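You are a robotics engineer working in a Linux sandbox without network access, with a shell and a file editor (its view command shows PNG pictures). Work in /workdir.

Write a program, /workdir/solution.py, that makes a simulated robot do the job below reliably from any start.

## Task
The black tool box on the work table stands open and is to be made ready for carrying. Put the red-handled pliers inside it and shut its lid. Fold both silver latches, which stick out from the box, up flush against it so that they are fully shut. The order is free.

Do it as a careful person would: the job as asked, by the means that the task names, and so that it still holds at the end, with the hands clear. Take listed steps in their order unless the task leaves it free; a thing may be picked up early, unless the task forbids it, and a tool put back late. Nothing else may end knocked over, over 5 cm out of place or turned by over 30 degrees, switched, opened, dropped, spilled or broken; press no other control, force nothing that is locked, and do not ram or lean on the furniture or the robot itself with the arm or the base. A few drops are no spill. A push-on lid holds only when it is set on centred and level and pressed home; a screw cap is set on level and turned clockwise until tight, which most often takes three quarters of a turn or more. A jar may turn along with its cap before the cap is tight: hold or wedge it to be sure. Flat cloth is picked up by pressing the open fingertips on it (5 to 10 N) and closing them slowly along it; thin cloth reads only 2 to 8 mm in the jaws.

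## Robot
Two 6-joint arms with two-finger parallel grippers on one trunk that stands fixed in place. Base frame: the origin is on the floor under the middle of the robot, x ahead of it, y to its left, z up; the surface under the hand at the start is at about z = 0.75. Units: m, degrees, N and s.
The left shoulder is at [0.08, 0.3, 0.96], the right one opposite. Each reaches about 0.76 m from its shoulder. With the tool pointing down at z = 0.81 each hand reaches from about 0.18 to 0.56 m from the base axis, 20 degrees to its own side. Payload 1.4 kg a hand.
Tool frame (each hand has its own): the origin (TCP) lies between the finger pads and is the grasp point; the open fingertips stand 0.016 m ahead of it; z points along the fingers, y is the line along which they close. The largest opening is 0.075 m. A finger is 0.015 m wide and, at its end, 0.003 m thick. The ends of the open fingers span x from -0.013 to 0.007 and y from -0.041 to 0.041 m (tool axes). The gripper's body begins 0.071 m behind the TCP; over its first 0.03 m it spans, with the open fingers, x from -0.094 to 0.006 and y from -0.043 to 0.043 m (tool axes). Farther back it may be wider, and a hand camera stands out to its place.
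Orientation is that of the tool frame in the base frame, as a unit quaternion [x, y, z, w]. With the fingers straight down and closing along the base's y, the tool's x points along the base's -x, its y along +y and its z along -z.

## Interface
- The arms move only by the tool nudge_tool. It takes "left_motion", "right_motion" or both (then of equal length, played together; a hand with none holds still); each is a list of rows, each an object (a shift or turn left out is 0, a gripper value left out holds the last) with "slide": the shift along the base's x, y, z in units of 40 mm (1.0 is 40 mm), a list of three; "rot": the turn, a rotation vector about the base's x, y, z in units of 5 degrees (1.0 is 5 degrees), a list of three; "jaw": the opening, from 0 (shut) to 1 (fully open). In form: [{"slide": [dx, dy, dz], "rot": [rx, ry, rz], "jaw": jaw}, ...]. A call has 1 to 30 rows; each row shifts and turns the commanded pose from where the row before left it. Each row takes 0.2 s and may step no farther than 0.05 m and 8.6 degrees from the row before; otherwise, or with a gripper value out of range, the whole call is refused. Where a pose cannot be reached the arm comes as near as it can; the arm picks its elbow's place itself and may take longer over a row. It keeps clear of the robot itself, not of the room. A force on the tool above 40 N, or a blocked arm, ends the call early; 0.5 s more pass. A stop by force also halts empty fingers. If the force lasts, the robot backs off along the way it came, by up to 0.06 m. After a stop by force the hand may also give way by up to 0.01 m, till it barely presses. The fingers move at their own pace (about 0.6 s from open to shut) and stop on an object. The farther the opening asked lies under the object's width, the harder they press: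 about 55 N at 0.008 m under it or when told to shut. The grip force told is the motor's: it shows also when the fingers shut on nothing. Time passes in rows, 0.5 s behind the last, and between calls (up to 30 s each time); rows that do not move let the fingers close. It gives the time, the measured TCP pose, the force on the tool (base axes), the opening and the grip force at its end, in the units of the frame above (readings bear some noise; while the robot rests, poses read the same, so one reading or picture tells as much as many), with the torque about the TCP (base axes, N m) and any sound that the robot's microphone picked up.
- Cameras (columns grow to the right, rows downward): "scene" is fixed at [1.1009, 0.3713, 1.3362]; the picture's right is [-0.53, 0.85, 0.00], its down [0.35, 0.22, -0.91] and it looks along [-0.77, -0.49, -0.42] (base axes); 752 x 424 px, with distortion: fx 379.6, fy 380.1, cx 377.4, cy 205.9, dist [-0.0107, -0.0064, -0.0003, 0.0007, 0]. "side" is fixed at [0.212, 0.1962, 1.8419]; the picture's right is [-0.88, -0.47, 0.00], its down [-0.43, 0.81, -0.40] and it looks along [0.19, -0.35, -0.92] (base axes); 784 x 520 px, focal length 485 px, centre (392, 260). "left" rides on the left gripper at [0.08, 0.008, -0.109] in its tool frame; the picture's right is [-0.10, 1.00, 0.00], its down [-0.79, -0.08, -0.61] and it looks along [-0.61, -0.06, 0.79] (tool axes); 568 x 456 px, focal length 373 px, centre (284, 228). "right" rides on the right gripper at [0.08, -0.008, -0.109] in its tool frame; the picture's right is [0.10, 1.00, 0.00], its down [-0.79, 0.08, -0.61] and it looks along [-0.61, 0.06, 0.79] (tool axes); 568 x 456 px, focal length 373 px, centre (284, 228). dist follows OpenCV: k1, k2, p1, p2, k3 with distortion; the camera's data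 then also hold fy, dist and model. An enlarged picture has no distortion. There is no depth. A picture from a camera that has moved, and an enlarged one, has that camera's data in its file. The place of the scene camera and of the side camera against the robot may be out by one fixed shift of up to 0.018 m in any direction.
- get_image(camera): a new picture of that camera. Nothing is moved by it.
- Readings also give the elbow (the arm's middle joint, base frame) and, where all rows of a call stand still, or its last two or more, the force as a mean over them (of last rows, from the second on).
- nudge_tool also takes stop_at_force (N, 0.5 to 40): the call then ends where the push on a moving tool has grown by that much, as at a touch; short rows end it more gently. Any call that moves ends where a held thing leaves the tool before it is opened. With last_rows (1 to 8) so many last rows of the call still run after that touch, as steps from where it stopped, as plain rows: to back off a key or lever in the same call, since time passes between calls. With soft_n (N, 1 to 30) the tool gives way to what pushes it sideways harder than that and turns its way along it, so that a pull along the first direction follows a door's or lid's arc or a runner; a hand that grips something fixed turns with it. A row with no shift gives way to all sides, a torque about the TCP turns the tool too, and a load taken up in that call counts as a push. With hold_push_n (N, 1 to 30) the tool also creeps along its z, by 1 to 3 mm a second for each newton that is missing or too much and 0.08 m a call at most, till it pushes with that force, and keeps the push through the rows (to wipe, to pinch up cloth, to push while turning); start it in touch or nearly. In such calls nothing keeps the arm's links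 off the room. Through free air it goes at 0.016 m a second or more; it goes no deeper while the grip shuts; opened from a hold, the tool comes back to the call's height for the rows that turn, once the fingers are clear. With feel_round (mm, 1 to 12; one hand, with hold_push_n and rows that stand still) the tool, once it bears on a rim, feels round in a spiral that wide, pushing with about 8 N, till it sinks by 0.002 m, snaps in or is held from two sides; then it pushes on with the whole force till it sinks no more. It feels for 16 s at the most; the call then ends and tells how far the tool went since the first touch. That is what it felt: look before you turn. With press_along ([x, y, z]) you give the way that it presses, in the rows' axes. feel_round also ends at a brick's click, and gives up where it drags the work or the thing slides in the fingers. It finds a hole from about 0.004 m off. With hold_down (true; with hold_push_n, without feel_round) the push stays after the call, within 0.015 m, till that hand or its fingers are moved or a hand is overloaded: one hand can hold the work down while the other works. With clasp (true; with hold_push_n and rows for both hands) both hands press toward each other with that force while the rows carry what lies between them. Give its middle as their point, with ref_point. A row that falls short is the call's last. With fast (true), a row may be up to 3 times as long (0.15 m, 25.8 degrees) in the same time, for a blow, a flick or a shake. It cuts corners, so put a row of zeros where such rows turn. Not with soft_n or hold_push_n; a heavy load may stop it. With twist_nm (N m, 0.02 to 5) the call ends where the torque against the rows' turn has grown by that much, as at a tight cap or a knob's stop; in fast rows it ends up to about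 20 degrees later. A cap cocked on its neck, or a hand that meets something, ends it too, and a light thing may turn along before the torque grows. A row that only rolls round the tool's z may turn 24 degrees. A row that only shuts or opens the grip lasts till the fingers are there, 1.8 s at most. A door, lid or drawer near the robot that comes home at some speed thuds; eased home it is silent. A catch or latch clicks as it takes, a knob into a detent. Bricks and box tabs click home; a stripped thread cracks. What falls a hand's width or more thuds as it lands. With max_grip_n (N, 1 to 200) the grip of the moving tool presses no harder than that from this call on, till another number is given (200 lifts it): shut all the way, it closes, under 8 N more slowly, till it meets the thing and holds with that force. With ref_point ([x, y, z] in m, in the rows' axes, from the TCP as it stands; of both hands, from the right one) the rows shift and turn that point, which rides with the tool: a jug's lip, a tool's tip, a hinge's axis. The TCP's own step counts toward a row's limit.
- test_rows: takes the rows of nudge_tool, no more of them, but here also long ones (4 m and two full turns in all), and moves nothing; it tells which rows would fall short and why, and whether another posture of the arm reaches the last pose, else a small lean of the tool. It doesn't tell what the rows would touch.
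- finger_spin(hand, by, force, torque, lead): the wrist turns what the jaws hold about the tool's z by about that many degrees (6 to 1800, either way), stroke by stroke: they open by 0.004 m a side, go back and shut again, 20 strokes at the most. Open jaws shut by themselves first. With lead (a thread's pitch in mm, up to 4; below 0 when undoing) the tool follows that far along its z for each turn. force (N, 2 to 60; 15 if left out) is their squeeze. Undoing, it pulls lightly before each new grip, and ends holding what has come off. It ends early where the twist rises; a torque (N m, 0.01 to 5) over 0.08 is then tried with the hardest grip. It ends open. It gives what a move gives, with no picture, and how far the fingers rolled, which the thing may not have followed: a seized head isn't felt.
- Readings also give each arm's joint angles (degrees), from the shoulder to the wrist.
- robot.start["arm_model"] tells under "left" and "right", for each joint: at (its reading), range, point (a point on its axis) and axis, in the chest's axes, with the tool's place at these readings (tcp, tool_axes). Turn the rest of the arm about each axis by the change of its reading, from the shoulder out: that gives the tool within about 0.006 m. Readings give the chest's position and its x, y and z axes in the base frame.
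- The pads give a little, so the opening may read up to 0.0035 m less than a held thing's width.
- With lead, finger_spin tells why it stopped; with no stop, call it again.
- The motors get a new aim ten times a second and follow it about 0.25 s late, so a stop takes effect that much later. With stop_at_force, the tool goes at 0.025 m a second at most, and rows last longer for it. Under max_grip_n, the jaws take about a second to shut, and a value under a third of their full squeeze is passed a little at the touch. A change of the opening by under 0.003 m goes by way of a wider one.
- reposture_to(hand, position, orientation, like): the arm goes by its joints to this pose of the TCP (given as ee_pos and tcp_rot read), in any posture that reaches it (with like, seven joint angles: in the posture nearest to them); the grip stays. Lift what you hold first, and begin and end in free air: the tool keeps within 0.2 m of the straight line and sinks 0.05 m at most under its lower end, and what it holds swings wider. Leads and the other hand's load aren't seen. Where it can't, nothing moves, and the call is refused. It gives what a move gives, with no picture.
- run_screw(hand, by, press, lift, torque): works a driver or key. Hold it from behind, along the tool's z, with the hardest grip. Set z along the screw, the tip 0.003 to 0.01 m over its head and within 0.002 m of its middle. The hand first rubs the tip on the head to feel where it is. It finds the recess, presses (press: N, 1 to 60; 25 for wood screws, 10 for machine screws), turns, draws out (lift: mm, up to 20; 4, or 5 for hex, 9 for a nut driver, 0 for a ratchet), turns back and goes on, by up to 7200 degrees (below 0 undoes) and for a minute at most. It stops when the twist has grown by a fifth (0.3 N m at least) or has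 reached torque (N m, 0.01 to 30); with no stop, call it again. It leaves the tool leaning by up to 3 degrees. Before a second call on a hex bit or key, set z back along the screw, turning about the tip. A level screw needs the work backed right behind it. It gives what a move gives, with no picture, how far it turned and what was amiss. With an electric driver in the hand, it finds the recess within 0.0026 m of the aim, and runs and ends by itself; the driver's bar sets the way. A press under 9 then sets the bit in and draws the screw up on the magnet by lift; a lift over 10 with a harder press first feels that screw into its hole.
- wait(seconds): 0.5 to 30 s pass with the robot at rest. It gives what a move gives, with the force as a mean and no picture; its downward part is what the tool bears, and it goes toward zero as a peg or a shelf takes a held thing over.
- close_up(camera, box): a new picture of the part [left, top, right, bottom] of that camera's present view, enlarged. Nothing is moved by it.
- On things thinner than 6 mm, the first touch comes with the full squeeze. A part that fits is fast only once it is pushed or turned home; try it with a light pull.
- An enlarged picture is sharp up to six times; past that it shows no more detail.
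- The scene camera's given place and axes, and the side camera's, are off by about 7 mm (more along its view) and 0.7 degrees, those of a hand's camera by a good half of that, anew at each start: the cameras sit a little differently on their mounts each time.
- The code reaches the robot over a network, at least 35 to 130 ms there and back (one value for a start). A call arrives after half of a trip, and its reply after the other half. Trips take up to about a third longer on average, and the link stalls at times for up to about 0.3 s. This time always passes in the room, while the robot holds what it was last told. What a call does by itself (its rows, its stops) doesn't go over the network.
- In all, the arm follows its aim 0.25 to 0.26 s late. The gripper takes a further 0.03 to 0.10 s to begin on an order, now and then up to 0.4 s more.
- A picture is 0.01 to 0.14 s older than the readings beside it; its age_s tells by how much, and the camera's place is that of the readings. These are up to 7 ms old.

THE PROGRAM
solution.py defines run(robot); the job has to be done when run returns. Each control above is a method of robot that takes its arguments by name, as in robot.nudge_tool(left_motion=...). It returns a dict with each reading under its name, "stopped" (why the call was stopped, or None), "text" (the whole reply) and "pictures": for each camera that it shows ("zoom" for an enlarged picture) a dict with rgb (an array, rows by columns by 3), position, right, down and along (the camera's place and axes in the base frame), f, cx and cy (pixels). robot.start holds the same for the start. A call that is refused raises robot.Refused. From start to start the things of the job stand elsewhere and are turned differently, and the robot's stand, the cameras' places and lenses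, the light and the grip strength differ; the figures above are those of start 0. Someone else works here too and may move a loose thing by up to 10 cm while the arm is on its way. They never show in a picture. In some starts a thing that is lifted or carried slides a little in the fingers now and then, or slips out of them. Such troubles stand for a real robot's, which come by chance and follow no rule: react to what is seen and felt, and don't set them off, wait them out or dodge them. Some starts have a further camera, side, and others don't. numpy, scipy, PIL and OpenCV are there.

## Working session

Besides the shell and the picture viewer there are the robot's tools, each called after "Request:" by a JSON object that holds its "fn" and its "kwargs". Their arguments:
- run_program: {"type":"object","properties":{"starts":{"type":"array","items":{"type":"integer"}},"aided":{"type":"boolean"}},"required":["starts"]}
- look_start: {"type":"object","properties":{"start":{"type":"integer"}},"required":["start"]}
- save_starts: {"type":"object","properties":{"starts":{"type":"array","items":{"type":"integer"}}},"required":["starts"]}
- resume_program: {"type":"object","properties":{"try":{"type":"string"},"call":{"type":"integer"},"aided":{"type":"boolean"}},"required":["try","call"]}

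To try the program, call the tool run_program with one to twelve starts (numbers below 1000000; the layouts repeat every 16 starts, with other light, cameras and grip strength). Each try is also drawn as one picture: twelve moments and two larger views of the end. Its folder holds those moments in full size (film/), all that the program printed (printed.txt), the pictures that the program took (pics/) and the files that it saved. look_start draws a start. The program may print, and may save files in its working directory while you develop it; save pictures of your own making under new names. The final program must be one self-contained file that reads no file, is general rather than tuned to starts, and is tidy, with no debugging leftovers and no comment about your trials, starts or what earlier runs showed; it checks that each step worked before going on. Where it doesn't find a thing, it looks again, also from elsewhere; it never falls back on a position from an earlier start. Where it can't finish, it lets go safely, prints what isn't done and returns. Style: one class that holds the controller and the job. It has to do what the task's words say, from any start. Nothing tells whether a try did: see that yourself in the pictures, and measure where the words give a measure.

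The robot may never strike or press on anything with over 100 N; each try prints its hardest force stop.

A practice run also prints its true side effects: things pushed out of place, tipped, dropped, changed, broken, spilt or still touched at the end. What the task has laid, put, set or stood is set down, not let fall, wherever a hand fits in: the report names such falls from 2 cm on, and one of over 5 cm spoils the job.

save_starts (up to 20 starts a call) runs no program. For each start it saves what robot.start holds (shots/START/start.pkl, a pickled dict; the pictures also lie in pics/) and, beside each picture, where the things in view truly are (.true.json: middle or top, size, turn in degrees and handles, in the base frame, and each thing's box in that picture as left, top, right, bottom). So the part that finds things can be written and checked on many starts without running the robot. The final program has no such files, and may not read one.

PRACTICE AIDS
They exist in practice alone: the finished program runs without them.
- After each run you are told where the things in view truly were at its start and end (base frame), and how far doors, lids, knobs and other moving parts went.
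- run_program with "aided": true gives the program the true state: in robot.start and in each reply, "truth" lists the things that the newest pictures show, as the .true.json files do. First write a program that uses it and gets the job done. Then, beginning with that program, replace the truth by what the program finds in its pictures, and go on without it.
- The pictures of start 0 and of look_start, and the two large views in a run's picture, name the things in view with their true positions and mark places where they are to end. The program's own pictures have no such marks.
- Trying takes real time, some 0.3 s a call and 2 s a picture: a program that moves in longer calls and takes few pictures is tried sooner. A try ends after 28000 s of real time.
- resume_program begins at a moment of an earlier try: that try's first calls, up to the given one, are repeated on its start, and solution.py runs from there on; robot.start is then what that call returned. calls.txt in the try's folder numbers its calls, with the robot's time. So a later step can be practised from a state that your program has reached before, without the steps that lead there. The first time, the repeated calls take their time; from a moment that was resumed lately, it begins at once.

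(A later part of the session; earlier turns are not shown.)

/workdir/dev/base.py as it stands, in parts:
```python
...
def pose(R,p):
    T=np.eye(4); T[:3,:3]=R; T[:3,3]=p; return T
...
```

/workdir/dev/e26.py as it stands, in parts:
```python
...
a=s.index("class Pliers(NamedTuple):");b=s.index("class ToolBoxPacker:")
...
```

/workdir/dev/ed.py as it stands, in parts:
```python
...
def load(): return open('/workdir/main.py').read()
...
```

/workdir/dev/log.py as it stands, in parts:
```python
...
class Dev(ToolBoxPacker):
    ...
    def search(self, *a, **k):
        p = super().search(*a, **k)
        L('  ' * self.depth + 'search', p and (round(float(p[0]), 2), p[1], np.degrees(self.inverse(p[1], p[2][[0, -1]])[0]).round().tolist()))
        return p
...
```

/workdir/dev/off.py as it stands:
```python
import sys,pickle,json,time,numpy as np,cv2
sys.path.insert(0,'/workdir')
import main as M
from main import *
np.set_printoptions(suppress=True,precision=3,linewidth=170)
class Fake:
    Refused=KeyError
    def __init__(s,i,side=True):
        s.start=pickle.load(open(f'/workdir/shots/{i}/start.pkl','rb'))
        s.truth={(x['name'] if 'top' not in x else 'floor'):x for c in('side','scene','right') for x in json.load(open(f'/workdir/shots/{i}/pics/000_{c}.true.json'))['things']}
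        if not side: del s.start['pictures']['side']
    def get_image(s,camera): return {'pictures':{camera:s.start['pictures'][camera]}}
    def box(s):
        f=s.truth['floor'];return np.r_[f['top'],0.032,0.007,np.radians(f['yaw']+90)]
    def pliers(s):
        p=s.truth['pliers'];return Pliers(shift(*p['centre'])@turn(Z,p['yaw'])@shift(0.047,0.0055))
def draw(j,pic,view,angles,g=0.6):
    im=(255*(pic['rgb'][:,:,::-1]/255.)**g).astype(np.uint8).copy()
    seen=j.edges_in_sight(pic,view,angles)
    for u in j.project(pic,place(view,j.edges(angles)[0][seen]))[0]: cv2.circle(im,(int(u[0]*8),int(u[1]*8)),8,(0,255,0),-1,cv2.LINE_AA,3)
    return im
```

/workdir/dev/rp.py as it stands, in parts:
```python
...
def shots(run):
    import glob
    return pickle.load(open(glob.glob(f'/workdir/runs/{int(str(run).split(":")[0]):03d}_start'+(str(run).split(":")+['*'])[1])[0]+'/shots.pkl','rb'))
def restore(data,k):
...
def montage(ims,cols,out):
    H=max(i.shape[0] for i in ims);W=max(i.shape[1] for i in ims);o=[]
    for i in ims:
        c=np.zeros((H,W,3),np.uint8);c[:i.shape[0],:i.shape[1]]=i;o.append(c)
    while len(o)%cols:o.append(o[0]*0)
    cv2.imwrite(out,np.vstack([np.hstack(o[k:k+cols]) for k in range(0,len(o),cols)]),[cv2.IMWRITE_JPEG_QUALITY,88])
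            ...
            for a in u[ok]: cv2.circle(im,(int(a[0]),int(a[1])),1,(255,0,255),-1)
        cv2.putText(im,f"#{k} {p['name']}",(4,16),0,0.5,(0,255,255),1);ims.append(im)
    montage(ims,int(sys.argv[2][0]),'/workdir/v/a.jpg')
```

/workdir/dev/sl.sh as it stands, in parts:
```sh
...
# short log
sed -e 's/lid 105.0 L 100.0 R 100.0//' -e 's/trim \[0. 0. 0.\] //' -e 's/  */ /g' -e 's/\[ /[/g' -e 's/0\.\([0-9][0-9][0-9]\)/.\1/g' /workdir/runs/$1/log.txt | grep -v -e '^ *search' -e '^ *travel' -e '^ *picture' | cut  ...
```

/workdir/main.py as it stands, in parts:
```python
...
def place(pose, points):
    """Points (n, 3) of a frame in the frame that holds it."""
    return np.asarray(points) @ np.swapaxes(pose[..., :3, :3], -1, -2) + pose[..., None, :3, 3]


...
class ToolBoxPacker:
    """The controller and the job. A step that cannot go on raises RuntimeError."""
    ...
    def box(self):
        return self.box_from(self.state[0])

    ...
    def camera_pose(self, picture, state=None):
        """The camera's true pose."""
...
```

```bash
cd /workdir && cp dev/main_v32.py solution.py; grep -n "fit3d\|!!\|spot \|search\|^ *seize\|^ *pick_up" runs/038_start707077/log.txt | sed -E "s/'name': 'pliers', //; s/'size'.*'yaw'/yaw/; s/'foot.*//; s/eyes .* truth/truth/" | cut -c1-230 | uniq | head -90
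```

```text
38:        fit3d score 0.61 at [ 0.48  -0.118  0.84 ] x [0.444 0.028 0.896] z [-0.895 -0.034  0.445] spread 4 truth {'centre': [0.484, -0.126, 0.829], yaw: 11.0, 'tilt': 66, 
39:  pick_up []
40:    search (2.35, 'left', [[-37.0, 50.0, 42.0, 61.0, -32.0, 104.0], [-36.0, 74.0, 45.0, 44.0, -30.0, 104.0]])
41:    search (2.3, 'left', [[-35.0, 47.0, 42.0, 61.0, -18.0, 104.0], [-33.0, 70.0, 47.0, 45.0, -16.0, 104.0]])
42:    search (2.24, 'left', [[-35.0, 44.0, 45.0, 62.0, -6.0, 103.0], [-34.0, 68.0, 46.0, 51.0, -3.0, 103.0]])
43:    search (2.26, 'left', [[-31.0, 44.0, 43.0, 63.0, 8.0, 90.0], [-30.0, 68.0, 44.0, 50.0, 10.0, 90.0]])
44:    search (2.33, 'left', [[-28.0, 44.0, 47.0, 45.0, -17.0, -49.0], [-27.0, 68.0, 47.0, 37.0, -15.0, -49.0]])
45:    search (0.46, 'right', [[24.0, 23.0, 93.0, 13.0, -15.0, 110.0], [28.0, 65.0, 70.0, 1.0, -12.0, 112.0]])
46:    search (1.04, 'right', [[27.0, 40.0, 62.0, 30.0, -8.0, 103.0], [29.0, 70.0, 47.0, 33.0, -6.0, 103.0]])
47:    search (1.03, 'right', [[27.0, 46.0, 42.0, 59.0, -6.0, 102.0], [29.0, 70.0, 46.0, 35.0, -4.0, 103.0]])
48:    search (0.99, 'right', [[36.0, 45.0, 51.0, 30.0, 8.0, -55.0], [36.0, 71.0, 45.0, 26.0, 7.0, -55.0]])
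49:    search (1.8, 'right', [[34.0, 38.0, 84.0, -21.0, -1.0, -44.0], [34.0, 73.0, 42.0, 22.0, -2.0, -44.0]])
50:    search (2.38, 'left', [[-71.0, 44.0, 83.0, 29.0, -65.0, -61.0], [-59.0, 57.0, 76.0, 3.0, -58.0, -40.0]])
51:    search (1.17, 'right', [[47.0, -0.0, 159.0, -39.0, 36.0, 20.0], [32.0, 31.0, 140.0, -55.0, 23.0, 12.0]])
77:        fit3d score 0.46 at [ 0.479 -0.117  0.845] x [0.344 0.016 0.939] z [-0.935  0.098  0.341] spread 3 truth {'centre': [0.484, -0.126, 0.829], yaw: 11.0, 'tilt': 66, 
78:    search (1.8, 'left', [[-74.0, 43.0, 89.0, 26.0, -74.0, -65.0], [-61.0, 56.0, 81.0, -8.0, -66.0, -35.0]])
79:    seize ['left']
89:      spot left score 0.91 shown 0.77 at [ 0.475 -0.119  0.835] 5.4 spread 5 raised 0.000
104:    !! the pliers were not caught by both handles
105:  !! the pliers were not caught by both handles
143:        fit3d score 0.61 at [ 0.482 -0.109  0.836] x [ 0.55  -0.019  0.835] z [-0.83  -0.119  0.544] spread 0 truth {'centre': [0.482, -0.114, 0.828], yaw: -6.0, 'tilt': 63, 
144:  pick_up []
145:    search (1.83, 'left', [[-72.0, 54.0, 60.0, 59.0, -65.0, -74.0], [-60.0, 62.0, 65.0, 25.0, -61.0, -50.0]])
146:    search (0.61, 'right', [[38.0, -6.0, 161.0, -36.0, 20.0, 20.0], [28.0, 30.0, 141.0, -54.0, 12.0, 15.0]])
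172:        fit3d score 0.60 at [ 0.478 -0.108  0.838] x [ 0.494 -0.061  0.867] z [-0.869 -0.015  0.494] spread 0 truth {'centre': [0.482, -0.114, 0.828], yaw: -6.0, 'tilt': 63, 
173:    search (1.39, 'left', [[-73.0, 52.0, 67.0, 58.0, -70.0, -76.0], [-61.0, 61.0, 69.0, 18.0, -66.0, -44.0]])
174:    seize ['left']
184:      spot left score 0.93 shown 0.87 at [ 0.478 -0.111  0.838] -4.8 spread 0 raised 0.000
199:    !! the pliers were not caught by both handles
200:  !! the pliers were not caught by both handles
238:        fit3d score 0.16 at [ 0.485 -0.108  0.823] x [0.777 0.221 0.589] z [-0.502 -0.346  0.793] spread 3 truth {'centre': [0.483, -0.113, 0.828], yaw: -2.0, 'tilt': 62, 
242:    spot side score 0.47 shown 0.94 at [ 0.486 -0.112  0.763] -5.3 spread 0 raised 0.000
244:    spot scene score 0.74 shown 0.37 at [ 0.835 -0.365  0.763] -78.9 spread 2 raised 0.000
249:    spot right score 0.72 shown 0.74 at [ 0.604 -0.096  0.769] 10.6 spread 0 raised 0.000
255:      spot right score 0.59 shown 0.87 at [ 0.511 -0.035  0.763] 43.4 spread 0 raised 0.000
260:      spot right score 0.57 shown 0.71 at [ 0.499 -0.097  0.763] 13.6 spread 3 raised 0.000
265:      spot right score 0.70 shown 0.77 at [ 0.507 -0.092  0.763] 12.4 spread 2 raised 0.000
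266:  pick_up []
267:    search None
268:    search None
269:    search None
270:    search None
271:    search (0.76, 'left', [[-58.0, 53.0, 55.0, 65.0, -27.0, 104.0], [-58.0, 63.0, 67.0, 44.0, -27.0, 104.0]])
272:    search (0.85, 'left', [[-61.0, 62.0, 42.0, 69.0, -33.0, 104.0], [-61.0, 75.0, 45.0, 52.0, -33.0, 104.0]])
273:    search None
274:    search None
275:    search (-0.02, 'right', [[26.0, 9.0, 125.0, -1.0, -3.0, 23.0], [27.0, 32.0, 133.0, -32.0, -2.0, 24.0]])
276:    search (1.0, 'right', [[26.0, 11.0, 119.0, 9.0, 8.0, 10.0], [26.0, 31.0, 129.0, -21.0, 8.0, 10.0]])
287:      spot right score 0.65 shown 0.74 at [ 0.513 -0.093  0.763] 10.5 spread 3 raised 0.000
292:      spot right score 0.83 shown 0.66 at [ 0.509 -0.089  0.763] 11.7 spread 3 raised 0.000
293:    search None
294:    search None
295:    search None
296:    search (-0.26, 'right', [[29.0, 9.0, 125.0, -3.0, 2.0, 24.0], [29.0, 32.0, 133.0, -33.0, 3.0, 24.0]])
297:    search (0.91, 'right', [[26.0, 11.0, 120.0, 7.0, 8.0, 10.0], [26.0, 31.0, 130.0, -23.0, 8.0, 10.0]])
298:    seize ['right']
308:      spot right score 0.71 shown 0.85 at [ 0.454 -0.103  0.763] -161.4 spread 8 raised 0.000
309:      !! the pliers have moved
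310:    !! the pliers have moved
311:  !! the pliers have moved
334:      spot right score 0.51 shown 0.89 at [ 0.449 -0.106  0.763] -152.6 spread 6 raised 0.000
352:        fit3d score 0.61 at [ 0.485 -0.107  0.836] x [0.596 0.04  0.802] z [-0.749 -0.332  0.573] spread 0 truth {'centre': [0.483, -0.113, 0.828], yaw: -2.0, 'tilt': 62, 
353:  pick_up []
354:    search (2.43, 'left', [[-74.0, 63.0, 56.0, 74.0, -56.0, 82.0], [-62.0, 78.0, 43.0, 53.0, -57.0, 104.0]])
355:    search (1.41, 'right', [[25.0, -9.0, 161.0, -35.0, 3.0, 12.0], [25.0, 30.0, 140.0, -53.0, 2.0, 12.0]])
382:        fit3d score 0.30 at [ 0.486 -0.145  0.838] x [0.609 0.21  0.765] z [-0.793  0.134  0.594] spread 10 truth {'centre': [0.483, -0.113, 0.828], yaw: -2.0, 'tilt': 62, 
383:    !! the pliers are no longer where they were
384:  !! the pliers are no longer where they were
401:    spot side score 0.46 shown 0.97 at [ 0.486 -0.111  0.762] -4.8 spread 0 raised 0.000
403:    spot scene score 0.73 shown 0.38 at [ 0.835 -0.363  0.762] -79.3 spread 2 raised 0.000
408:    spot right score 0.61 shown 0.82 at [ 0.52  -0.071  0.767] 22.4 spread 2 raised 0.000
414:      spot right score 0.61 shown 0.89 at [ 0.52  -0.135  0.763] -21.1 spread 0 raised 0.000
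419:      spot right score 0.65 shown 0.81 at [ 0.492 -0.062  0.762] 40.0 spread 0 raised 0.000
424:      spot right score 0.71 shown 0.71 at [ 0.503 -0.105  0.763] -1.3 spread 1 raised 0.000
442:        fit3d score 0.67 at [ 0.481 -0.107  0.835] x [ 0.559 -0.001  0.829] z [-0.819 -0.156  0.552] spread 0 truth {'centre': [0.483, -0.113, 0.828], yaw: -2.0, 'tilt': 62, 
443:  pick_up []
444:    search (2.36, 'left', [[-72.0, 51.0, 67.0, 50.0, -65.0, -70.0], [-60.0, 59.0, 73.0, 15.0, -60.0, -46.0]])
445:    search (1.11, 'right', [[39.0, -6.0, 161.0, -37.0, 23.0, 19.0], [30.0, 31.0, 141.0, -55.0, 15.0, 15.0]])
471:        fit3d score 0.36 at [ 0.48  -0.102  0.854] x [ 0.569 -0.053  0.82 ] z [-0.811 -0.201  0.549] spread 1 truth {'centre': [0.483, -0.113, 0.828], yaw: -2.0, 'tilt': 62, 
472:    search (1.7, 'left', [[-75.0, 68.0, 48.0, 73.0, -66.0, 74.0], [-63.0, 70.0, 62.0, 29.0, -65.0, 104.0]])
473:    seize ['left']
484:      spot left score 0.84 shown 0.96 at [ 0.471 -0.109  0.837] -0.7 spread 0 raised 0.000
500:    !! the pliers were not caught by both handles
501:  !! the pliers were not caught by both handles
540:        fit3d score 0.60 at [ 0.476 -0.102  0.839] x [0.445 0.045 0.894] z [-0.875 -0.19   0.445] spread 1 truth {'centre': [0.477, -0.107, 0.83], yaw: 3.0, 'tilt': 67, 
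541:  pick_up []
542:    search (2.38, 'left', [[-74.0, 65.0, 48.0, 74.0, -52.0, 83.0], [-62.0, 69.0, 52.0, 48.0, -52.0, 104.0]])
543:    search (1.13, 'right', [[39.0, -6.0, 160.0, -34.0, 19.0, 16.0], [29.0, 28.0, 139.0, -48.0, 11.0, 11.0]])
570:        fit3d score 0.50 at [ 0.474 -0.103  0.838] x [ 0.45  -0.026  0.893] z [-0.892  0.024  0.451] spread 1 truth {'centre': [0.477, -0.107, 0.83], yaw: 3.0, 'tilt': 67, 
571:    search (1.63, 'left', [[-74.0, 49.0, 74.0, 53.0, -74.0, -78.0], [-61.0, 58.0, 76.0, 8.0, -69.0, -41.0]])
```

```bash
cd /workdir && awk '/seize/{c++} c==1' runs/038_start707077/log.txt | head -32 | sed -E 's/lid 105.0 L 100.0 R 100.0//' | cut -c1-260
```

```text
    seize ['left']
      travel ['left']
        l t231.1 n21 tip [-0.07  -0.307  0.141] err [-2.  0. 13.] [-0.5  0.6  0.3] trim [0. 0. 0.] F [-0.1, -0.9, 1.1] T [0.08, 0.13, -0.03] w 0.0749   |  box [0.621, 0.069, 0.82] pl [0.484, -0.126, 0.829] 11.0 tilt 66
      l t232.2 n3 tip [-0.042 -0.285  0.128] err [-4.  0. 13.] [-0.1 -0.2  0.9] trim [0. 0. 0.] F [-1.7, 2.4, 1.1] T [0.06, -0.03, 0.05] w 0.0749   |  box [0.621, 0.069, 0.82] pl [0.484, -0.126, 0.829] 11.0 tilt 66
      sink ['left']
        l t233.0 n1 tip [-0.039 -0.281  0.129] err [-5.  2.  8.] [ 0.5 -0.1  1. ] trim [0. 0. 0.] F [-2.0, 3.1, 1.3] T [0.07, -0.02, 0.04] w 0.0749   |  box [0.621, 0.069, 0.82] pl [0.484, -0.126, 0.829] 11.0 tilt 66
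        l t233.8 n1 tip [-0.03  -0.275  0.127] err [-5.  2. 12.] [-0.  -0.1  1. ] trim [0. 0. 0.] F [-1.5, 8.6, 1.0] T [0.07, -0.01, 0.0] w 0.0749   |  box [0.621, 0.069, 0.82] pl [0.484, -0.126, 0.829] 11.0 tilt 66
        l t234.6 n1 tip [-0.023 -0.269  0.118] err [-5.  2. 10.] [0.3 0.  1. ] trim [0. 0. 0.] F [-1.5, 4.3, 1.2] T [0.04, -0.01, 0.07] w 0.0749   |  box [0.621, 0.069, 0.82] pl [0.484, -0.126, 0.829] 11.0 tilt 66
        l t235.4 n1 tip [-0.014 -0.263  0.111] err [-5.  1. 11.] [0.1 0.1 1. ] trim [0. 0. 0.] F [-2.0, 4.6, 1.0] T [-0.02, -0.05, 0.04] w 0.0749   |  box [0.621, 0.069, 0.82] pl [0.484, -0.126, 0.829] 11.0 tilt 66
      picture #15 left
      spot left score 0.91 shown 0.77 at [ 0.475 -0.119  0.835] 5.4 spread 5 raised 0.000
      settle ['left']
        l t237.2 n2 tip [-0.009 -0.263  0.103] err [-5.  1. 11.] [ 0.4 -0.2  0.8] trim [ 4. -2. -9.] F [-1.6, 3.7, 0.2] T [0.1, -0.03, 0.03] w 0.0749   |  box [0.621, 0.069, 0.82] pl [0.484, -0.126, 0.829] 11.0 tilt 66
        l t238.0 n1 tip [-0.007 -0.263  0.103] err [-5. -1. 13.] [-0.1 -0.3  0.8] trim [  5.  -1. -11.] F [-1.6, 2.0, 2.3] T [0.06, 0.0, 0.05] w 0.0749   |  box [0.621, 0.069, 0.82] pl [0.484, -0.126, 0.829] 11.0 tilt 66
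        l t238.8 n1 tip [-0.007 -0.262  0.103] err [-4. -2. 14.] [-0.5 -0.4  0.8] trim [  4.   0. -11.] F [-0.7, -1.6, 1.7] T [0.05, 0.0, 0.03] w 0.0749   |  box [0.621, 0.069, 0.82] pl [0.484, -0.126, 0.829] 11.0 tilt 66
        l t239.5 n1 tip [-0.01  -0.261  0.099] err [-4. -0. 10.] [-0.  -0.3  0.9] trim [  3.   2. -11.] F [-0.1, -1.9, 0.1] T [0.07, -0.01, 0.01] w 0.0749   |  box [0.621, 0.069, 0.82] pl [0.484, -0.126, 0.829] 11.0 tilt 66
      sink ['left']
        l t240.3 n1 tip [-0.004 -0.253  0.095] err [-5.  2. 11.] [-0.  -0.1  0.9] trim [  3.   2. -11.] F [-3.2, 7.0, 2.6] T [0.07, -0.01, 0.07] w 0.0749   |  box [0.621, 0.069, 0.82] pl [0.484, -0.126, 0.829] 11.0 tilt 66
        l t241.1 n1 tip [ 0.006 -0.245  0.091] err [-5.  2. 11.] [-0.1 -0.   0.9] trim [  3.   2. -11.] F [-3.0, 5.4, 1.5] T [0.05, -0.01, 0.03] w 0.0749   |  box [0.621, 0.069, 0.82] pl [0.484, -0.126, 0.829] 11.0 tilt 66
        l t241.8 n1 tip [ 0.015 -0.239  0.086] err [-6.  2. 11.] [-0.1  0.   0.9] trim [  3.   2. -11.] F [-4.7, 8.0, 2.3] T [0.02, -0.04, 0.04] w 0.0749   |  box [0.621, 0.069, 0.82] pl [0.484, -0.126, 0.829] 11.0 tilt 66
      l t242.8 n2 tip [ 0.024 -0.231  0.083] err [-5.  2. 12.] [-0.2 -0.   1. ] trim [  3.   2. -11.] F [-2.4, 4.0, 2.3] T [0.01, -0.02, 0.05] w 0.0749   |  box [0.621, 0.069, 0.82] pl [0.484, -0.126, 0.829] 11.0 tilt 66
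      settle ['left']
        l t243.6 n1 tip [ 0.029 -0.232  0.083] err [-4.  1. 12.] [-0.6 -0.2  1. ] trim [  5.  -1. -12.] F [-3.0, 5.4, 2.0] T [-0.06, -0.01, 0.05] w 0.0749   |  box [0.621, 0.069, 0.82] pl [0.484, -0.126, 0.829] 11.0 tilt 66
      l t245.4 n4 tip [ 0.033 -0.238  0.082] err [-5. -6. 12.] [-1.2  0.3 -0.2] trim [  5.  -1. -12.] F [-0.3, 1.6, 0.4] T [-0.06, -0.01, -0.06] w 0.0   |  box [0.621, 0.069, 0.82] pl [0.485, -0.116, 0.828] 0.0 tilt 61
    l t247.3 n4 tip [ 0.033 -0.238  0.082] err [-5. -6. 12.] [-1.2  0.2 -0.4] trim [  5.  -1. -12.] F [-1.0, 1.9, 0.5] T [-0.17, 0.0, -0.07] w 0.0749   |  box [0.621, 0.069, 0.82] pl [0.482, -0.114, 0.828] -6.0 tilt 63
    !! the pliers were not caught by both handles
  !! the pliers were not caught by both handles
draw_back []
  back_off ['left']
    l t248.9 n5 tip [ 0.014 -0.26   0.111] err [-1. -2. -0.] [0.5 0.5 0.7] trim [0. 0. 0.] F [1.8, 0.0, -0.5] T [-0.12, 0.05, -0.1] w 0.0749   |  box [0.621, 0.069, 0.82] pl [0.482, -0.114, 0.828] -6.0 tilt 63
    l t250.3 n4 tip [-0.009 -0.281  0.138] err [-3.  0. -2.] [1.  0.9 0.3] trim [0. 0. 0.] F [1.7, 0.7, -2.8] T [-0.08, 0.06, -0.08] w 0.0749   |  box [0.621, 0.069, 0.82] pl [0.482, -0.114, 0.828] -6.0 tilt 63
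    l t251.7 n4 tip [-0.033 -0.3    0.163] err [-3.  2. -4.] [1.2 0.8 0.5] trim [0. 0. 0.] F [1.2, 0.7, -1.5] T [-0.07, 0.1, -0.07] w 0.0749   |  box [0.621, 0.069, 0.82] pl [0.482, -0.114, 0.828] -6.0 tilt 63
```

```bash
cd /workdir && grep -n "picture #\|observe\|fit3d\|SURPRISE" runs/038_start707077/log.txt | sed -E "s/ n \[.*box/ box/; s/ x \[.*//" | awk '/picture #/{printf "\n%s %s", $3,$4; next} {$1=""; printf " %s", $0}' | cut -c1-200 | sed -n 1,75p | grep -v "scene \|side  observe side False q 0.[89].*\]  *$" | cut -c1-170
```

```text
#0 side
#2 side
#4 right  observe right False q 0.80 box [0.617 0.069 0.765] [ 1.6 0.2 -44.8] ([-0.0, -0.3, -0.2, -1.2, -0.7, -0.9], [-5.0, -6.0, 2.0])
#5 side  observe side False q 0.83 box [0.617 0.069 0.765] [ 1.6 0.1 -44.8]
#7 right  observe right False q 0.77 box [0.618 0.068 0.765] [ 1.6 0.1 -44.8] ([0.4, -0.3, -0.2, -1.1, -1.0, -0.8], [-5.0, -7.0, 3.0])
#8 right  observe right False q 0.89 box [0.62 0.069 0.765] [ 1.6 0.1 -44.7] ([-0.0, 0.1, 0.3, -1.8, -0.9, -1.1], [-6.0, -7.0, 5.0])  fit3d score 0.61 at [ 0.48 -0.118 0.
#9 left  observe left False q 0.75 box [0.62 0.069 0.764] [ 1.7 0.1 -44.8] ([0.4, 0.1, 0.4, 2.0, 0.6, -0.0], [11.0, -0.0, 1.0])
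#10 left  observe left False q 0.78 box [0.62 0.068 0.763] [ 1.5 0. -44.8] ([-0.0, 0.3, 0.6, 1.8, 0.3, -0.5], [11.0, -1.0, 5.0])
#11 side  observe side False q 0.84 box [0.62 0.068 0.763] [ 1.5 0. -44.8]
#13 left  observe left False q 0.87 box [0.621 0.068 0.763] [ 1.5 0. -44.8] ([0.0, 0.3, 0.9, 1.8, 0.0, -0.4], [11.0, -2.0, 5.0])
#14 left  observe left False q 0.84 box [0.62 0.068 0.763] [ 1.4 0. -44.8] ([-0.0, 0.1, 0.7, 1.9, 0.0, -0.5], [10.0, -2.0, 6.0])  fit3d score 0.46 at [ 0.479 -0.117 0.845
#15 left
#16 side
#18 right  observe right False q 0.87 box [0.621 0.068 0.763] [ 1.4 0. -44.9] ([-0.3, 0.2, 0.3, -1.8, -1.1, -1.4], [-6.0, -5.0, 5.0])
#19 side  observe side False q 0.82 box [0.621 0.068 0.763] [ 1.4 0. -44.9]
#21 right  observe right False q 0.81 box [0.621 0.068 0.763] [ 1.4 0.1 -44.9] ([-0.3, 0.1, 0.4, -1.8, -1.4, -0.9], [-5.0, -5.0, 5.0])
#22 right  observe right False q 0.78 box [0.621 0.068 0.763] [ 1.4 0.1 -44.9] ([-0.2, 0.4, 0.4, -2.1, -1.1, -1.3], [-6.0, -4.0, 7.0])  fit3d score 0.61 at [ 0.482 -0.109
#23 left  observe left False q 0.78 box [0.62 0.067 0.763] [ 1.3 0.1 -44.9] ([0.6, 0.4, 0.7, 1.6, 0.9, -0.5], [9.0, -3.0, 7.0])
#24 left  observe left False q 0.85 box [0.621 0.067 0.763] [ 1.3 0. -44.9] ([0.5, 0.2, 0.7, 1.7, 0.6, -0.3], [9.0, -4.0, 6.0])
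#25 side  observe side False q 0.83 box [0.621 0.067 0.763] [ 1.3 0. -44.9]
#27 left  observe left False q 0.89 box [0.62 0.067 0.762] [ 1.2 0.1 -44.9] ([0.6, 0.3, 0.9, 1.7, 0.3, -0.2], [9.0, -4.0, 7.0])
#28 left  observe left False q 0.82 box [0.62 0.067 0.762] [ 1.2 0.1 -44.9] ([0.4, 0.2, 0.6, 1.8, 0.6, -0.2], [9.0, -4.0, 7.0])  fit3d score 0.60 at [ 0.478 -0.108 0.838]
#29 left
#30 side
#32 right  observe right False None box [0.62 0.069 0.762] [ 1.2 0.1 -46. ] ([-0.2, 0.5, 0.5, -2.1, -1.1, -1.3], [-6.0, -4.0, 7.0])
#33 side  observe side False q 0.83 box [0.62 0.069 0.762] [ 1.2 0.1 -46. ]
#35 right  observe right False q 0.78 box [0.621 0.069 0.762] [ 1.2 0. -46. ] ([-0.0, -0.2, 1.2, -2.1, -1.1, -1.1], [-5.0, -4.0, 9.0])
#36 right  observe right False q 0.68 box [0.621 0.069 0.762] [ 1.2 0. -45.9] ([-0.2, 0.0, 1.0, -2.3, -0.7, -1.4], [-5.0, -3.0, 8.0])  fit3d score 0.16 at [ 0.485 -0.108 
#37 side
#38 scene
#39 right  observe right False q 0.80 box [0.621 0.069 0.762] [ 1.2 0. -45.9] ([-0.4, -0.1, 1.0, -2.1, -0.9, -1.4], [-6.0, -3.0, 8.0])
#40 right  observe right False q 0.81 box [0.621 0.068 0.762] [ 1.2 0. -45.9] ([-0.2, -0.5, 1.3, -2.4, -1.0, -1.4], [-5.0, -2.0, 7.0])
#41 right  observe right False q 0.81 box [0.621 0.069 0.762] [ 1.3 0. -45.9] ([-0.2, -0.3, 1.3, -2.2, -1.2, -1.3], [-5.0, -2.0, 6.0])
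#42 right  observe right False q 0.85 box [0.621 0.069 0.762] [ 1.3 -0. -45.9] ([-0.1, -0.3, 1.2, -2.1, -1.1, -1.7], [-5.0, -2.0, 6.0])
#43 right  observe right False q 0.73 box [0.621 0.069 0.762] [ 1.3 0. -45.9] ([-0.4, -0.1, 0.9, -1.9, -1.5, -2.0], [-5.0, -2.0, 5.0])
#44 right  observe right False q 0.71 box [0.621 0.069 0.762] [ 1.3 0. -45.9] ([-0.4, 0.2, 0.3, -1.9, -1.2, -1.9], [-5.0, -2.0, 4.0])
#45 right  observe right False None box [0.621 0.069 0.762] [ 1.3 0. -45.9] ([-0.4, 0.2, 0.3, -1.9, -1.2, -1.9], [-5.0, -2.0, 4.0])
#46 right
#47 side
#49 right  observe right False None box [0.621 0.069 0.762] [ 1.3 0. -46. ] ([-0.4, 0.2, 0.3, -1.9, -1.2, -1.9], [-5.0, -2.0, 4.0])
#50 right  observe right False q 0.89 box [0.621 0.069 0.762] [ 1.3 0.1 -46. ] ([-0.5, -0.2, 0.6, -1.4, -1.3, -1.5], [-5.0, -2.0, 4.0])
#51 side  observe side False q 0.83 box [0.621 0.069 0.762] [ 1.3 0.1 -46. ]
#53 right  observe right False q 0.81 box [0.621 0.07 0.762] [ 1.3 0.1 -46. ] ([-0.4, -0.6, 0.4, -1.6, -1.3, -1.6], [-5.0, -2.0, 3.0])
#54 right  observe right False q 0.77 box [0.621 0.07 0.762] [ 1.3 0.1 -45.9] ([-0.6, -0.6, 0.6, -1.4, -1.3, -1.6], [-5.0, -1.0, 4.0])  fit3d score 0.61 at [ 0.485 -0.107
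#55 left  observe left False q 0.81 box [0.62 0.07 0.762] [ 1.3 0.2 -45.9] ([0.5, 0.5, 0.5, 1.9, 0.4, -0.2], [10.0, -5.0, 6.0])
#56 left  observe left False q 0.86 box [0.62 0.07 0.762] [ 1.3 0.2 -45.9] ([0.4, 0.6, 0.5, 1.8, 0.5, -0.3], [10.0, -5.0, 6.0])
#57 side  observe side False q 0.83 box [0.62 0.07 0.762] [ 1.3 0.2 -45.9]
#59 left  observe left False q 0.83 box [0.621 0.07 0.762] [ 1.3 0.2 -45.9] ([0.3, 0.5, 0.5, 1.8, 0.4, -0.3], [10.0, -5.0, 5.0])
#60 left  observe left False q 0.79 box [0.621 0.07 0.762] [ 1.3 0.1 -45.9] ([0.4, 0.5, 0.3, 1.9, 0.2, -0.5], [9.0, -5.0, 5.0])  fit3d score 0.30 at [ 0.486 -0.145 0.838]
#61 side
#63 side
#64 scene
#65 right  observe right False q 0.89 box [0.62 0.071 0.762] [ 1.4 0.2 -46.1] ([-0.8, -0.3, 0.1, -1.6, -1.1, -1.6], [-6.0, -2.0, 4.0])
#66 right  observe right False q 0.86 box [0.621 0.071 0.762] [ 1.4 0.2 -46.1] ([-0.6, 0.1, 0.3, -1.6, -1.6, -1.5], [-6.0, -2.0, 4.0])
#67 right  observe right False q 0.82 box [0.621 0.071 0.762] [ 1.4 0.2 -46. ] ([-0.3, -0.2, 0.3, -1.4, -1.3, -1.3], [-6.0, -2.0, 3.0])
#68 right  observe right False q 0.75 box [0.621 0.071 0.763] [ 1.4 0.2 -46. ] ([-0.5, -0.1, 0.4, -1.6, -1.5, -1.2], [-6.0, -2.0, 3.0])
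#69 right  observe right False q 0.89 box [0.621 0.072 0.763] [ 1.4 0.2 -46. ] ([-0.3, -0.1, 0.3, -1.7, -1.4, -1.5], [-6.0, -2.0, 3.0])
#70 side  observe side False q 0.85 box [0.621 0.071 0.763] [ 1.4 0.2 -46. ]
#72 right  observe right False q 0.80 box [0.621 0.071 0.763] [ 1.4 0.2 -46. ] ([-0.5, -0.2, 0.2, -1.5, -1.7, -1.5], [-6.0, -2.0, 3.0])
#73 right  observe right False q 0.84 box [0.621 0.071 0.763] [ 1.5 0.2 -46. ] ([-0.6, -0.2, -0.2, -1.2, -1.7, -1.6], [-7.0, -2.0, 4.0])  fit3d score 0.67 at [ 0.481 -0.1
```

```bash
cd /workdir/dev && cat > t53.py <<'E'
from rp import *
d=shots(sys.argv[1]);ims=[]
for k in map(int,sys.argv[2:]):
    j,p,t=restore(d,k);im=(255*(p['rgb'][:,:,::-1]/255.)**0.8).astype(np.uint8);im=cv2.resize(im,(380,305))
    cv2.putText(im,f"#{k} {p['name']}",(4,16),0,0.55,(0,255,255),2);ims.append(im)
montage(ims,4,'/workdir/v/a.jpg')
E
python t53.py 38 9 10 13 14 32 35 36 15 55 56 59 60
```

```text
(no output)
```

View /workdir/v/a.jpg

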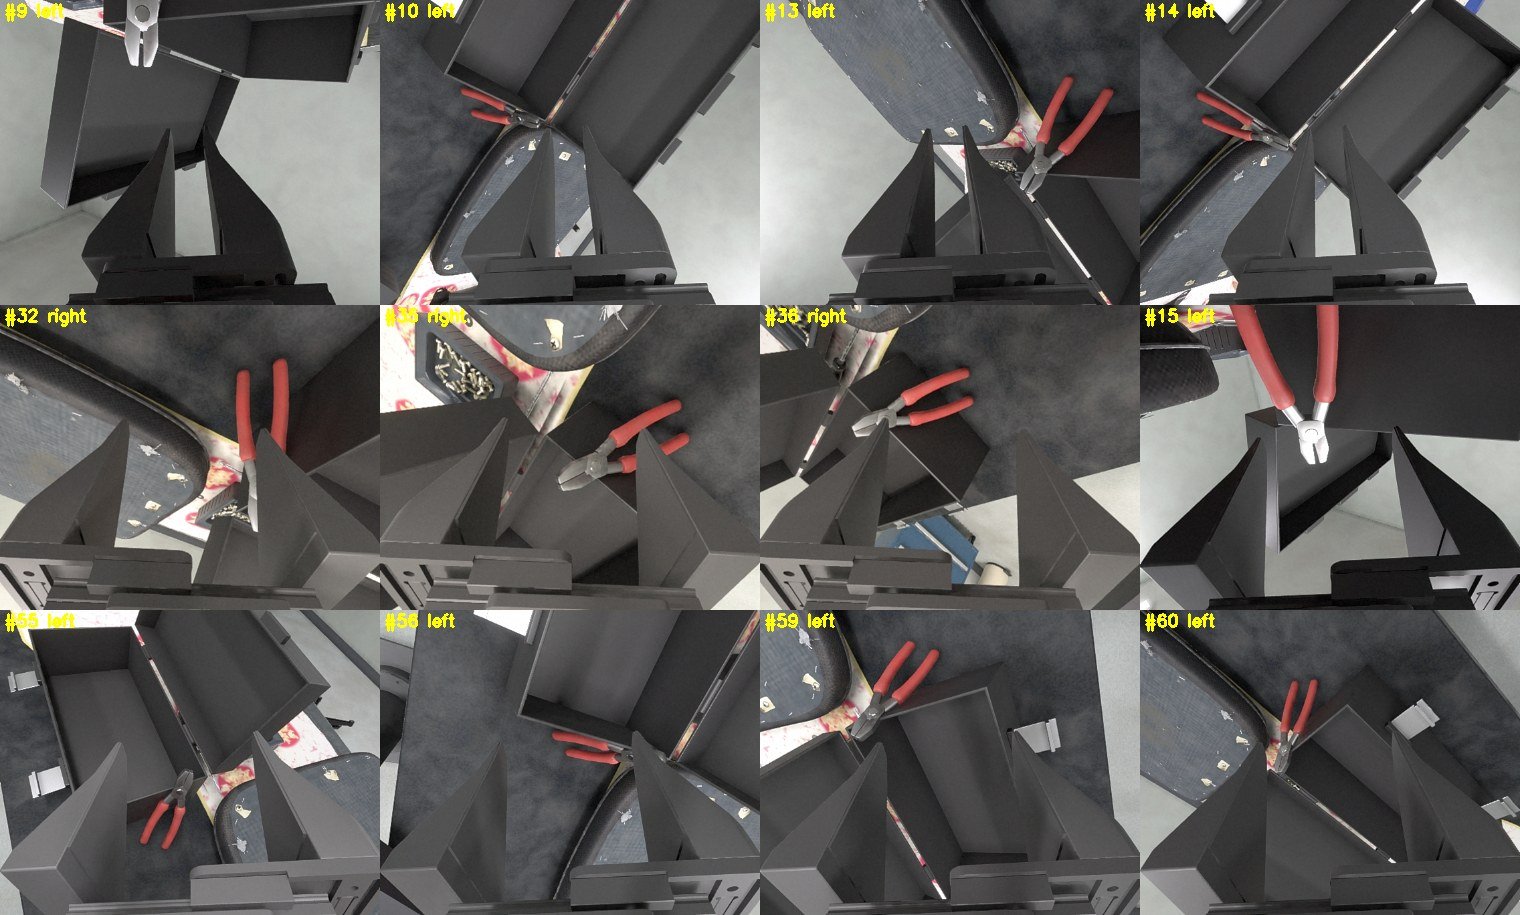

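```bash
cd /workdir/dev && cat > t54.py <<'E'
import re,glob
from rp import *
np.set_printoptions(suppress=True,precision=3,linewidth=170)
def sets(run):
    for f in sorted(glob.glob(f'/workdir/runs/{run:03d}_start*')):
        d=pickle.load(open(f+'/shots.pkl','rb'));cur=None
        for l in open(f+'/log.txt'):
            if 'triangulate_pliers' in l: cur=[]
            m=re.search(r'picture #(\d+)',l)
            if m and cur is not None: cur.append(int(m[1]))
            if 'fit3d' in l and cur:
                looks=[]
                for k in cur:
                    j,p,t=restore(d,k);j2=restore(d,min(k+1,len(d[1])-1))[0]
                    looks.append((p,inv(j2.box)@j2.camera_pose(p)))
                yield f[-6:]+f':{cur[0]}',j2,[(p,j2.box@c) for p,c in looks],t
                cur=None
if __name__=='__main__':
    import importlib
    fit=importlib.import_module(sys.argv[1]).fit if sys.argv[1]!='main' else ToolBoxPacker.fit_pliers
    for run in map(int,sys.argv[2:]):
      for name,j,looks,t in sets(run):
        tp=t['pliers'];off=j.box[:3,3]-t['floor']['top'];out=''
        for rep in range(2):
            t0=time.time();m=fit(j,looks,np.array(tp['centre'][:2])+j.rng.normal(size=2)*0.03)
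            e=place(m.pose,[(-0.047,0,0)])[0]-off-tp['centre']
            out+=f" | {m.score:.2f} err {np.round(e*1000).astype(int)} tilt {np.degrees(np.arccos(abs(m.pose[2,2]))):.0f} hd {np.degrees(np.arctan2(m.pose[1,0],m.pose[0,0])):.0f} sp {m.spread:.0f} {time.time()-t0:.0f}s"
        print(name,looks[0][0]['name'][0],f"true tilt {tp['tilt']} yaw {tp['yaw']}",out,flush=True)
E
export OMP_NUM_THREADS=1 OPENBLAS_NUM_THREADS=1; python t54.py main 38
```

```text
707077:4 r true tilt 66 yaw 11.0  | 0.59 err [-2  9  7] tilt 64 hd 3 sp 3 3s | 0.61 err [-2  9  6] tilt 63 hd 4 sp 4 3s
707077:10 l true tilt 66 yaw 11.0  | 0.55 err [-1 10  5] tilt 61 hd 2 sp 3 2s | 0.57 err [-2  9  5] tilt 62 hd -4 sp 3 3s
707077:18 r true tilt 63 yaw -6.0  | 0.63 err [0 7 7] tilt 59 hd -3 sp 0 3s | 0.61 err [-2  6  7] tilt 60 hd -3 sp 0 3s
707077:24 l true tilt 63 yaw -6.0  | 0.59 err [-2  9  9] tilt 60 hd -8 sp 0 3s | 0.53 err [3 4 5] tilt 56 hd -9 sp 2 3s
707077:32 r true tilt 62 yaw -2.0  | 0.59 err [2 8 4] tilt 56 hd 1 sp 0 3s | 0.57 err [3 9 4] tilt 56 hd 2 sp 0 3s
707077:50 r true tilt 62 yaw -2.0  | 0.33 err [ 0 22  8] tilt 55 hd -28 sp 39 3s | 0.65 err [1 7 4] tilt 57 hd 1 sp 0 2s
707077:56 l true tilt 62 yaw -2.0  | 0.30 err [10 20  6] tilt 59 hd -47 sp 40 2s | 0.28 err [13 21  5] tilt 65 hd -45 sp 38 2s
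707077:69 r true tilt 62 yaw -2.0  | 0.69 err [-3  5  8] tilt 61 hd -1 sp 0 2s | 0.68 err [-3  5  7] tilt 60 hd -2 sp 0 2s
707077:75 l true tilt 62 yaw -2.0  | 0.31 err [-43  17 -34] tilt 13 hd 159 sp 0 2s | 0.35 err [-43  15 -40] tilt 26 hd 162 sp 0 3s
707077:83 r true tilt 67 yaw 3.0  | 0.62 err [1 8 6] tilt 62 hd 6 sp 1 3s | 0.62 err [1 7 8] tilt 64 hd 3 sp 0 3s
707077:89 l true tilt 67 yaw 3.0  | 0.52 err [-1  8  7] tilt 63 hd 0 sp 1 2s | 0.52 err [-1  8  6] tilt 63 hd -0 sp 0 3s
707077:97 r true tilt 67 yaw -12.0  | 0.30 err [-5 21 15] tilt 64 hd -37 sp 40 3s | 0.47 err [-1  5 12] tilt 66 hd -13 sp 0 2s
707077:103 l true tilt 67 yaw -12.0  | 0.49 err [5 6 7] tilt 63 hd -13 sp 1 2s | 0.59 err [1 8 7] tilt 63 hd -13 sp 0 3s
707077:111 r true tilt 65 yaw -11.0  | 0.56 err [-2  6  9] tilt 62 hd -9 sp 0 3s | 0.56 err [-1  6  7] tilt 62 hd -8 sp 0 3s
707077:117 l true tilt 65 yaw -11.0  | 0.56 err [0 9 8] tilt 60 hd -8 sp 0 3s | 0.31 err [-36  18 -44] tilt 24 hd 161 sp 1 3s
707077:125 r true tilt 65 yaw -11.0  | 0.63 err [-1  6  7] tilt 62 hd -8 sp 0 3s | 0.62 err [-1  6  7] tilt 62 hd -8 sp 0 3s
707077:131 l true tilt 65 yaw -11.0  | 0.44 err [ 21  -8 -23] tilt 40 hd -25 sp 1 3s | 0.33 err [12 18  6] tilt 60 hd -52 sp 36 3s
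707077:144 r true tilt 65 yaw -11.0  | 0.68 err [-2  6  8] tilt 63 hd -10 sp 0 3s | 0.67 err [-1  6  8] tilt 62 hd -9 sp 0 3s
707077:150 l true tilt 65 yaw -11.0  | 0.31 err [-7 -9  8] tilt 58 hd 21 sp 39 3s | 0.45 err [-2 12 10] tilt 64 hd -8 sp 1 3s
707077:158 r true tilt 65 yaw -11.0  | 0.64 err [-1  6  7] tilt 61 hd -8 sp 0 3s | 0.33 err [-4 21 14] tilt 63 hd -38 sp 39 3s
707077:164 l true tilt 65 yaw -11.0  | 0.57 err [-1  7  7] tilt 62 hd -11 sp 0 3s | 0.31 err [13 21  7] tilt 61 hd -46 sp 36 3s
707077:172 r true tilt 64 yaw -18.0  | 0.60 err [-3  6  9] tilt 62 hd -16 sp 0 2s | 0.59 err [5 8 4] tilt 54 hd -12 sp 0 2s
707077:178 l true tilt 64 yaw -18.0  | 0.32 err [-8 -9  8] tilt 55 hd 14 sp 38 3s | 0.26 err [-56  -7 -38] tilt 19 hd 128 sp 19 3s
707077:193 r true tilt 64 yaw -18.0  | 0.68 err [-3  6 10] tilt 62 hd -16 sp 0 2s | 0.68 err [-2  6  9] tilt 62 hd -16 sp 0 3s
707077:199 l true tilt 64 yaw -18.0  | 0.30 err [ -3 -29  13] tilt 57 hd 4 sp 13 3s | 0.54 err [-5 10 12] tilt 61 hd -15 sp 0 3s
707077:207 r true tilt 64 yaw -18.0  | 0.62 err [-2  7 10] tilt 61 hd -16 sp 0 3s | 0.33 err [ 5 17  8] tilt 57 hd -37 sp 27 3s
707077:213 l true tilt 64 yaw -18.0  | 0.51 err [ 0  6 10] tilt 61 hd -18 sp 0 3s | 0.52 err [1 7 8] tilt 57 hd -16 sp 1 2s
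```

```bash
cd /workdir; cmp solution.py dev/main_v32.py && echo same; wc -l solution.py main.py; ls; ls runs 2>/dev/null | tail; cat dev/inbox.py
```

```text
same
  1576 solution.py
  1650 main.py
  3226 total
dev
dump.py
gm.py
main.py
mk.sh
mont.py
pics
runs
shots
solution.py
start0
v
036_start1023
036_start123452
036_start20009
036_start250001
036_start31415
036_start524290
036_start707077
036_start77782
036_start999999
038_start707077
import sys,glob,os,cv2,numpy as np
tiles=[]
for d in sorted(glob.glob(f'/workdir/runs/{sys.argv[1]}_start*')):
    fs=sorted(glob.glob(d+'/pics/*.png'))
    st=int(d.split('start')[1])
    scenes=[i for i,f in enumerate(fs) if f.endswith('scene.png')]
    k=scenes[-5 if st%16 in (6,12) else -4]
    hands=[f for f in fs[:k] if f.endswith(('left.png','right.png'))]
    f=hands[-2]
    im=cv2.imread(f); im=(255*(im/255.)**0.7).astype(np.uint8); im=cv2.resize(im,(380,305))
    cv2.putText(im,f'{st} {os.path.basename(f)}',(4,16),0,0.55,(0,255,255),2); tiles.append(im)
while len(tiles)%4: tiles.append(0*tiles[0])
cv2.imwrite('/workdir/v/inbox.jpg',np.vstack([np.hstack(tiles[i:i+4]) for i in range(0,len(tiles),4)]))
```

```bash
cd /workdir; python dev/inbox.py 036; ls runs | grep ^036
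```

```text
036_start1020
036_start1021
036_start1022
036_start1023
036_start123452
036_start20009
036_start250001
036_start31415
036_start524290
036_start707077
036_start77782
036_start999999
```

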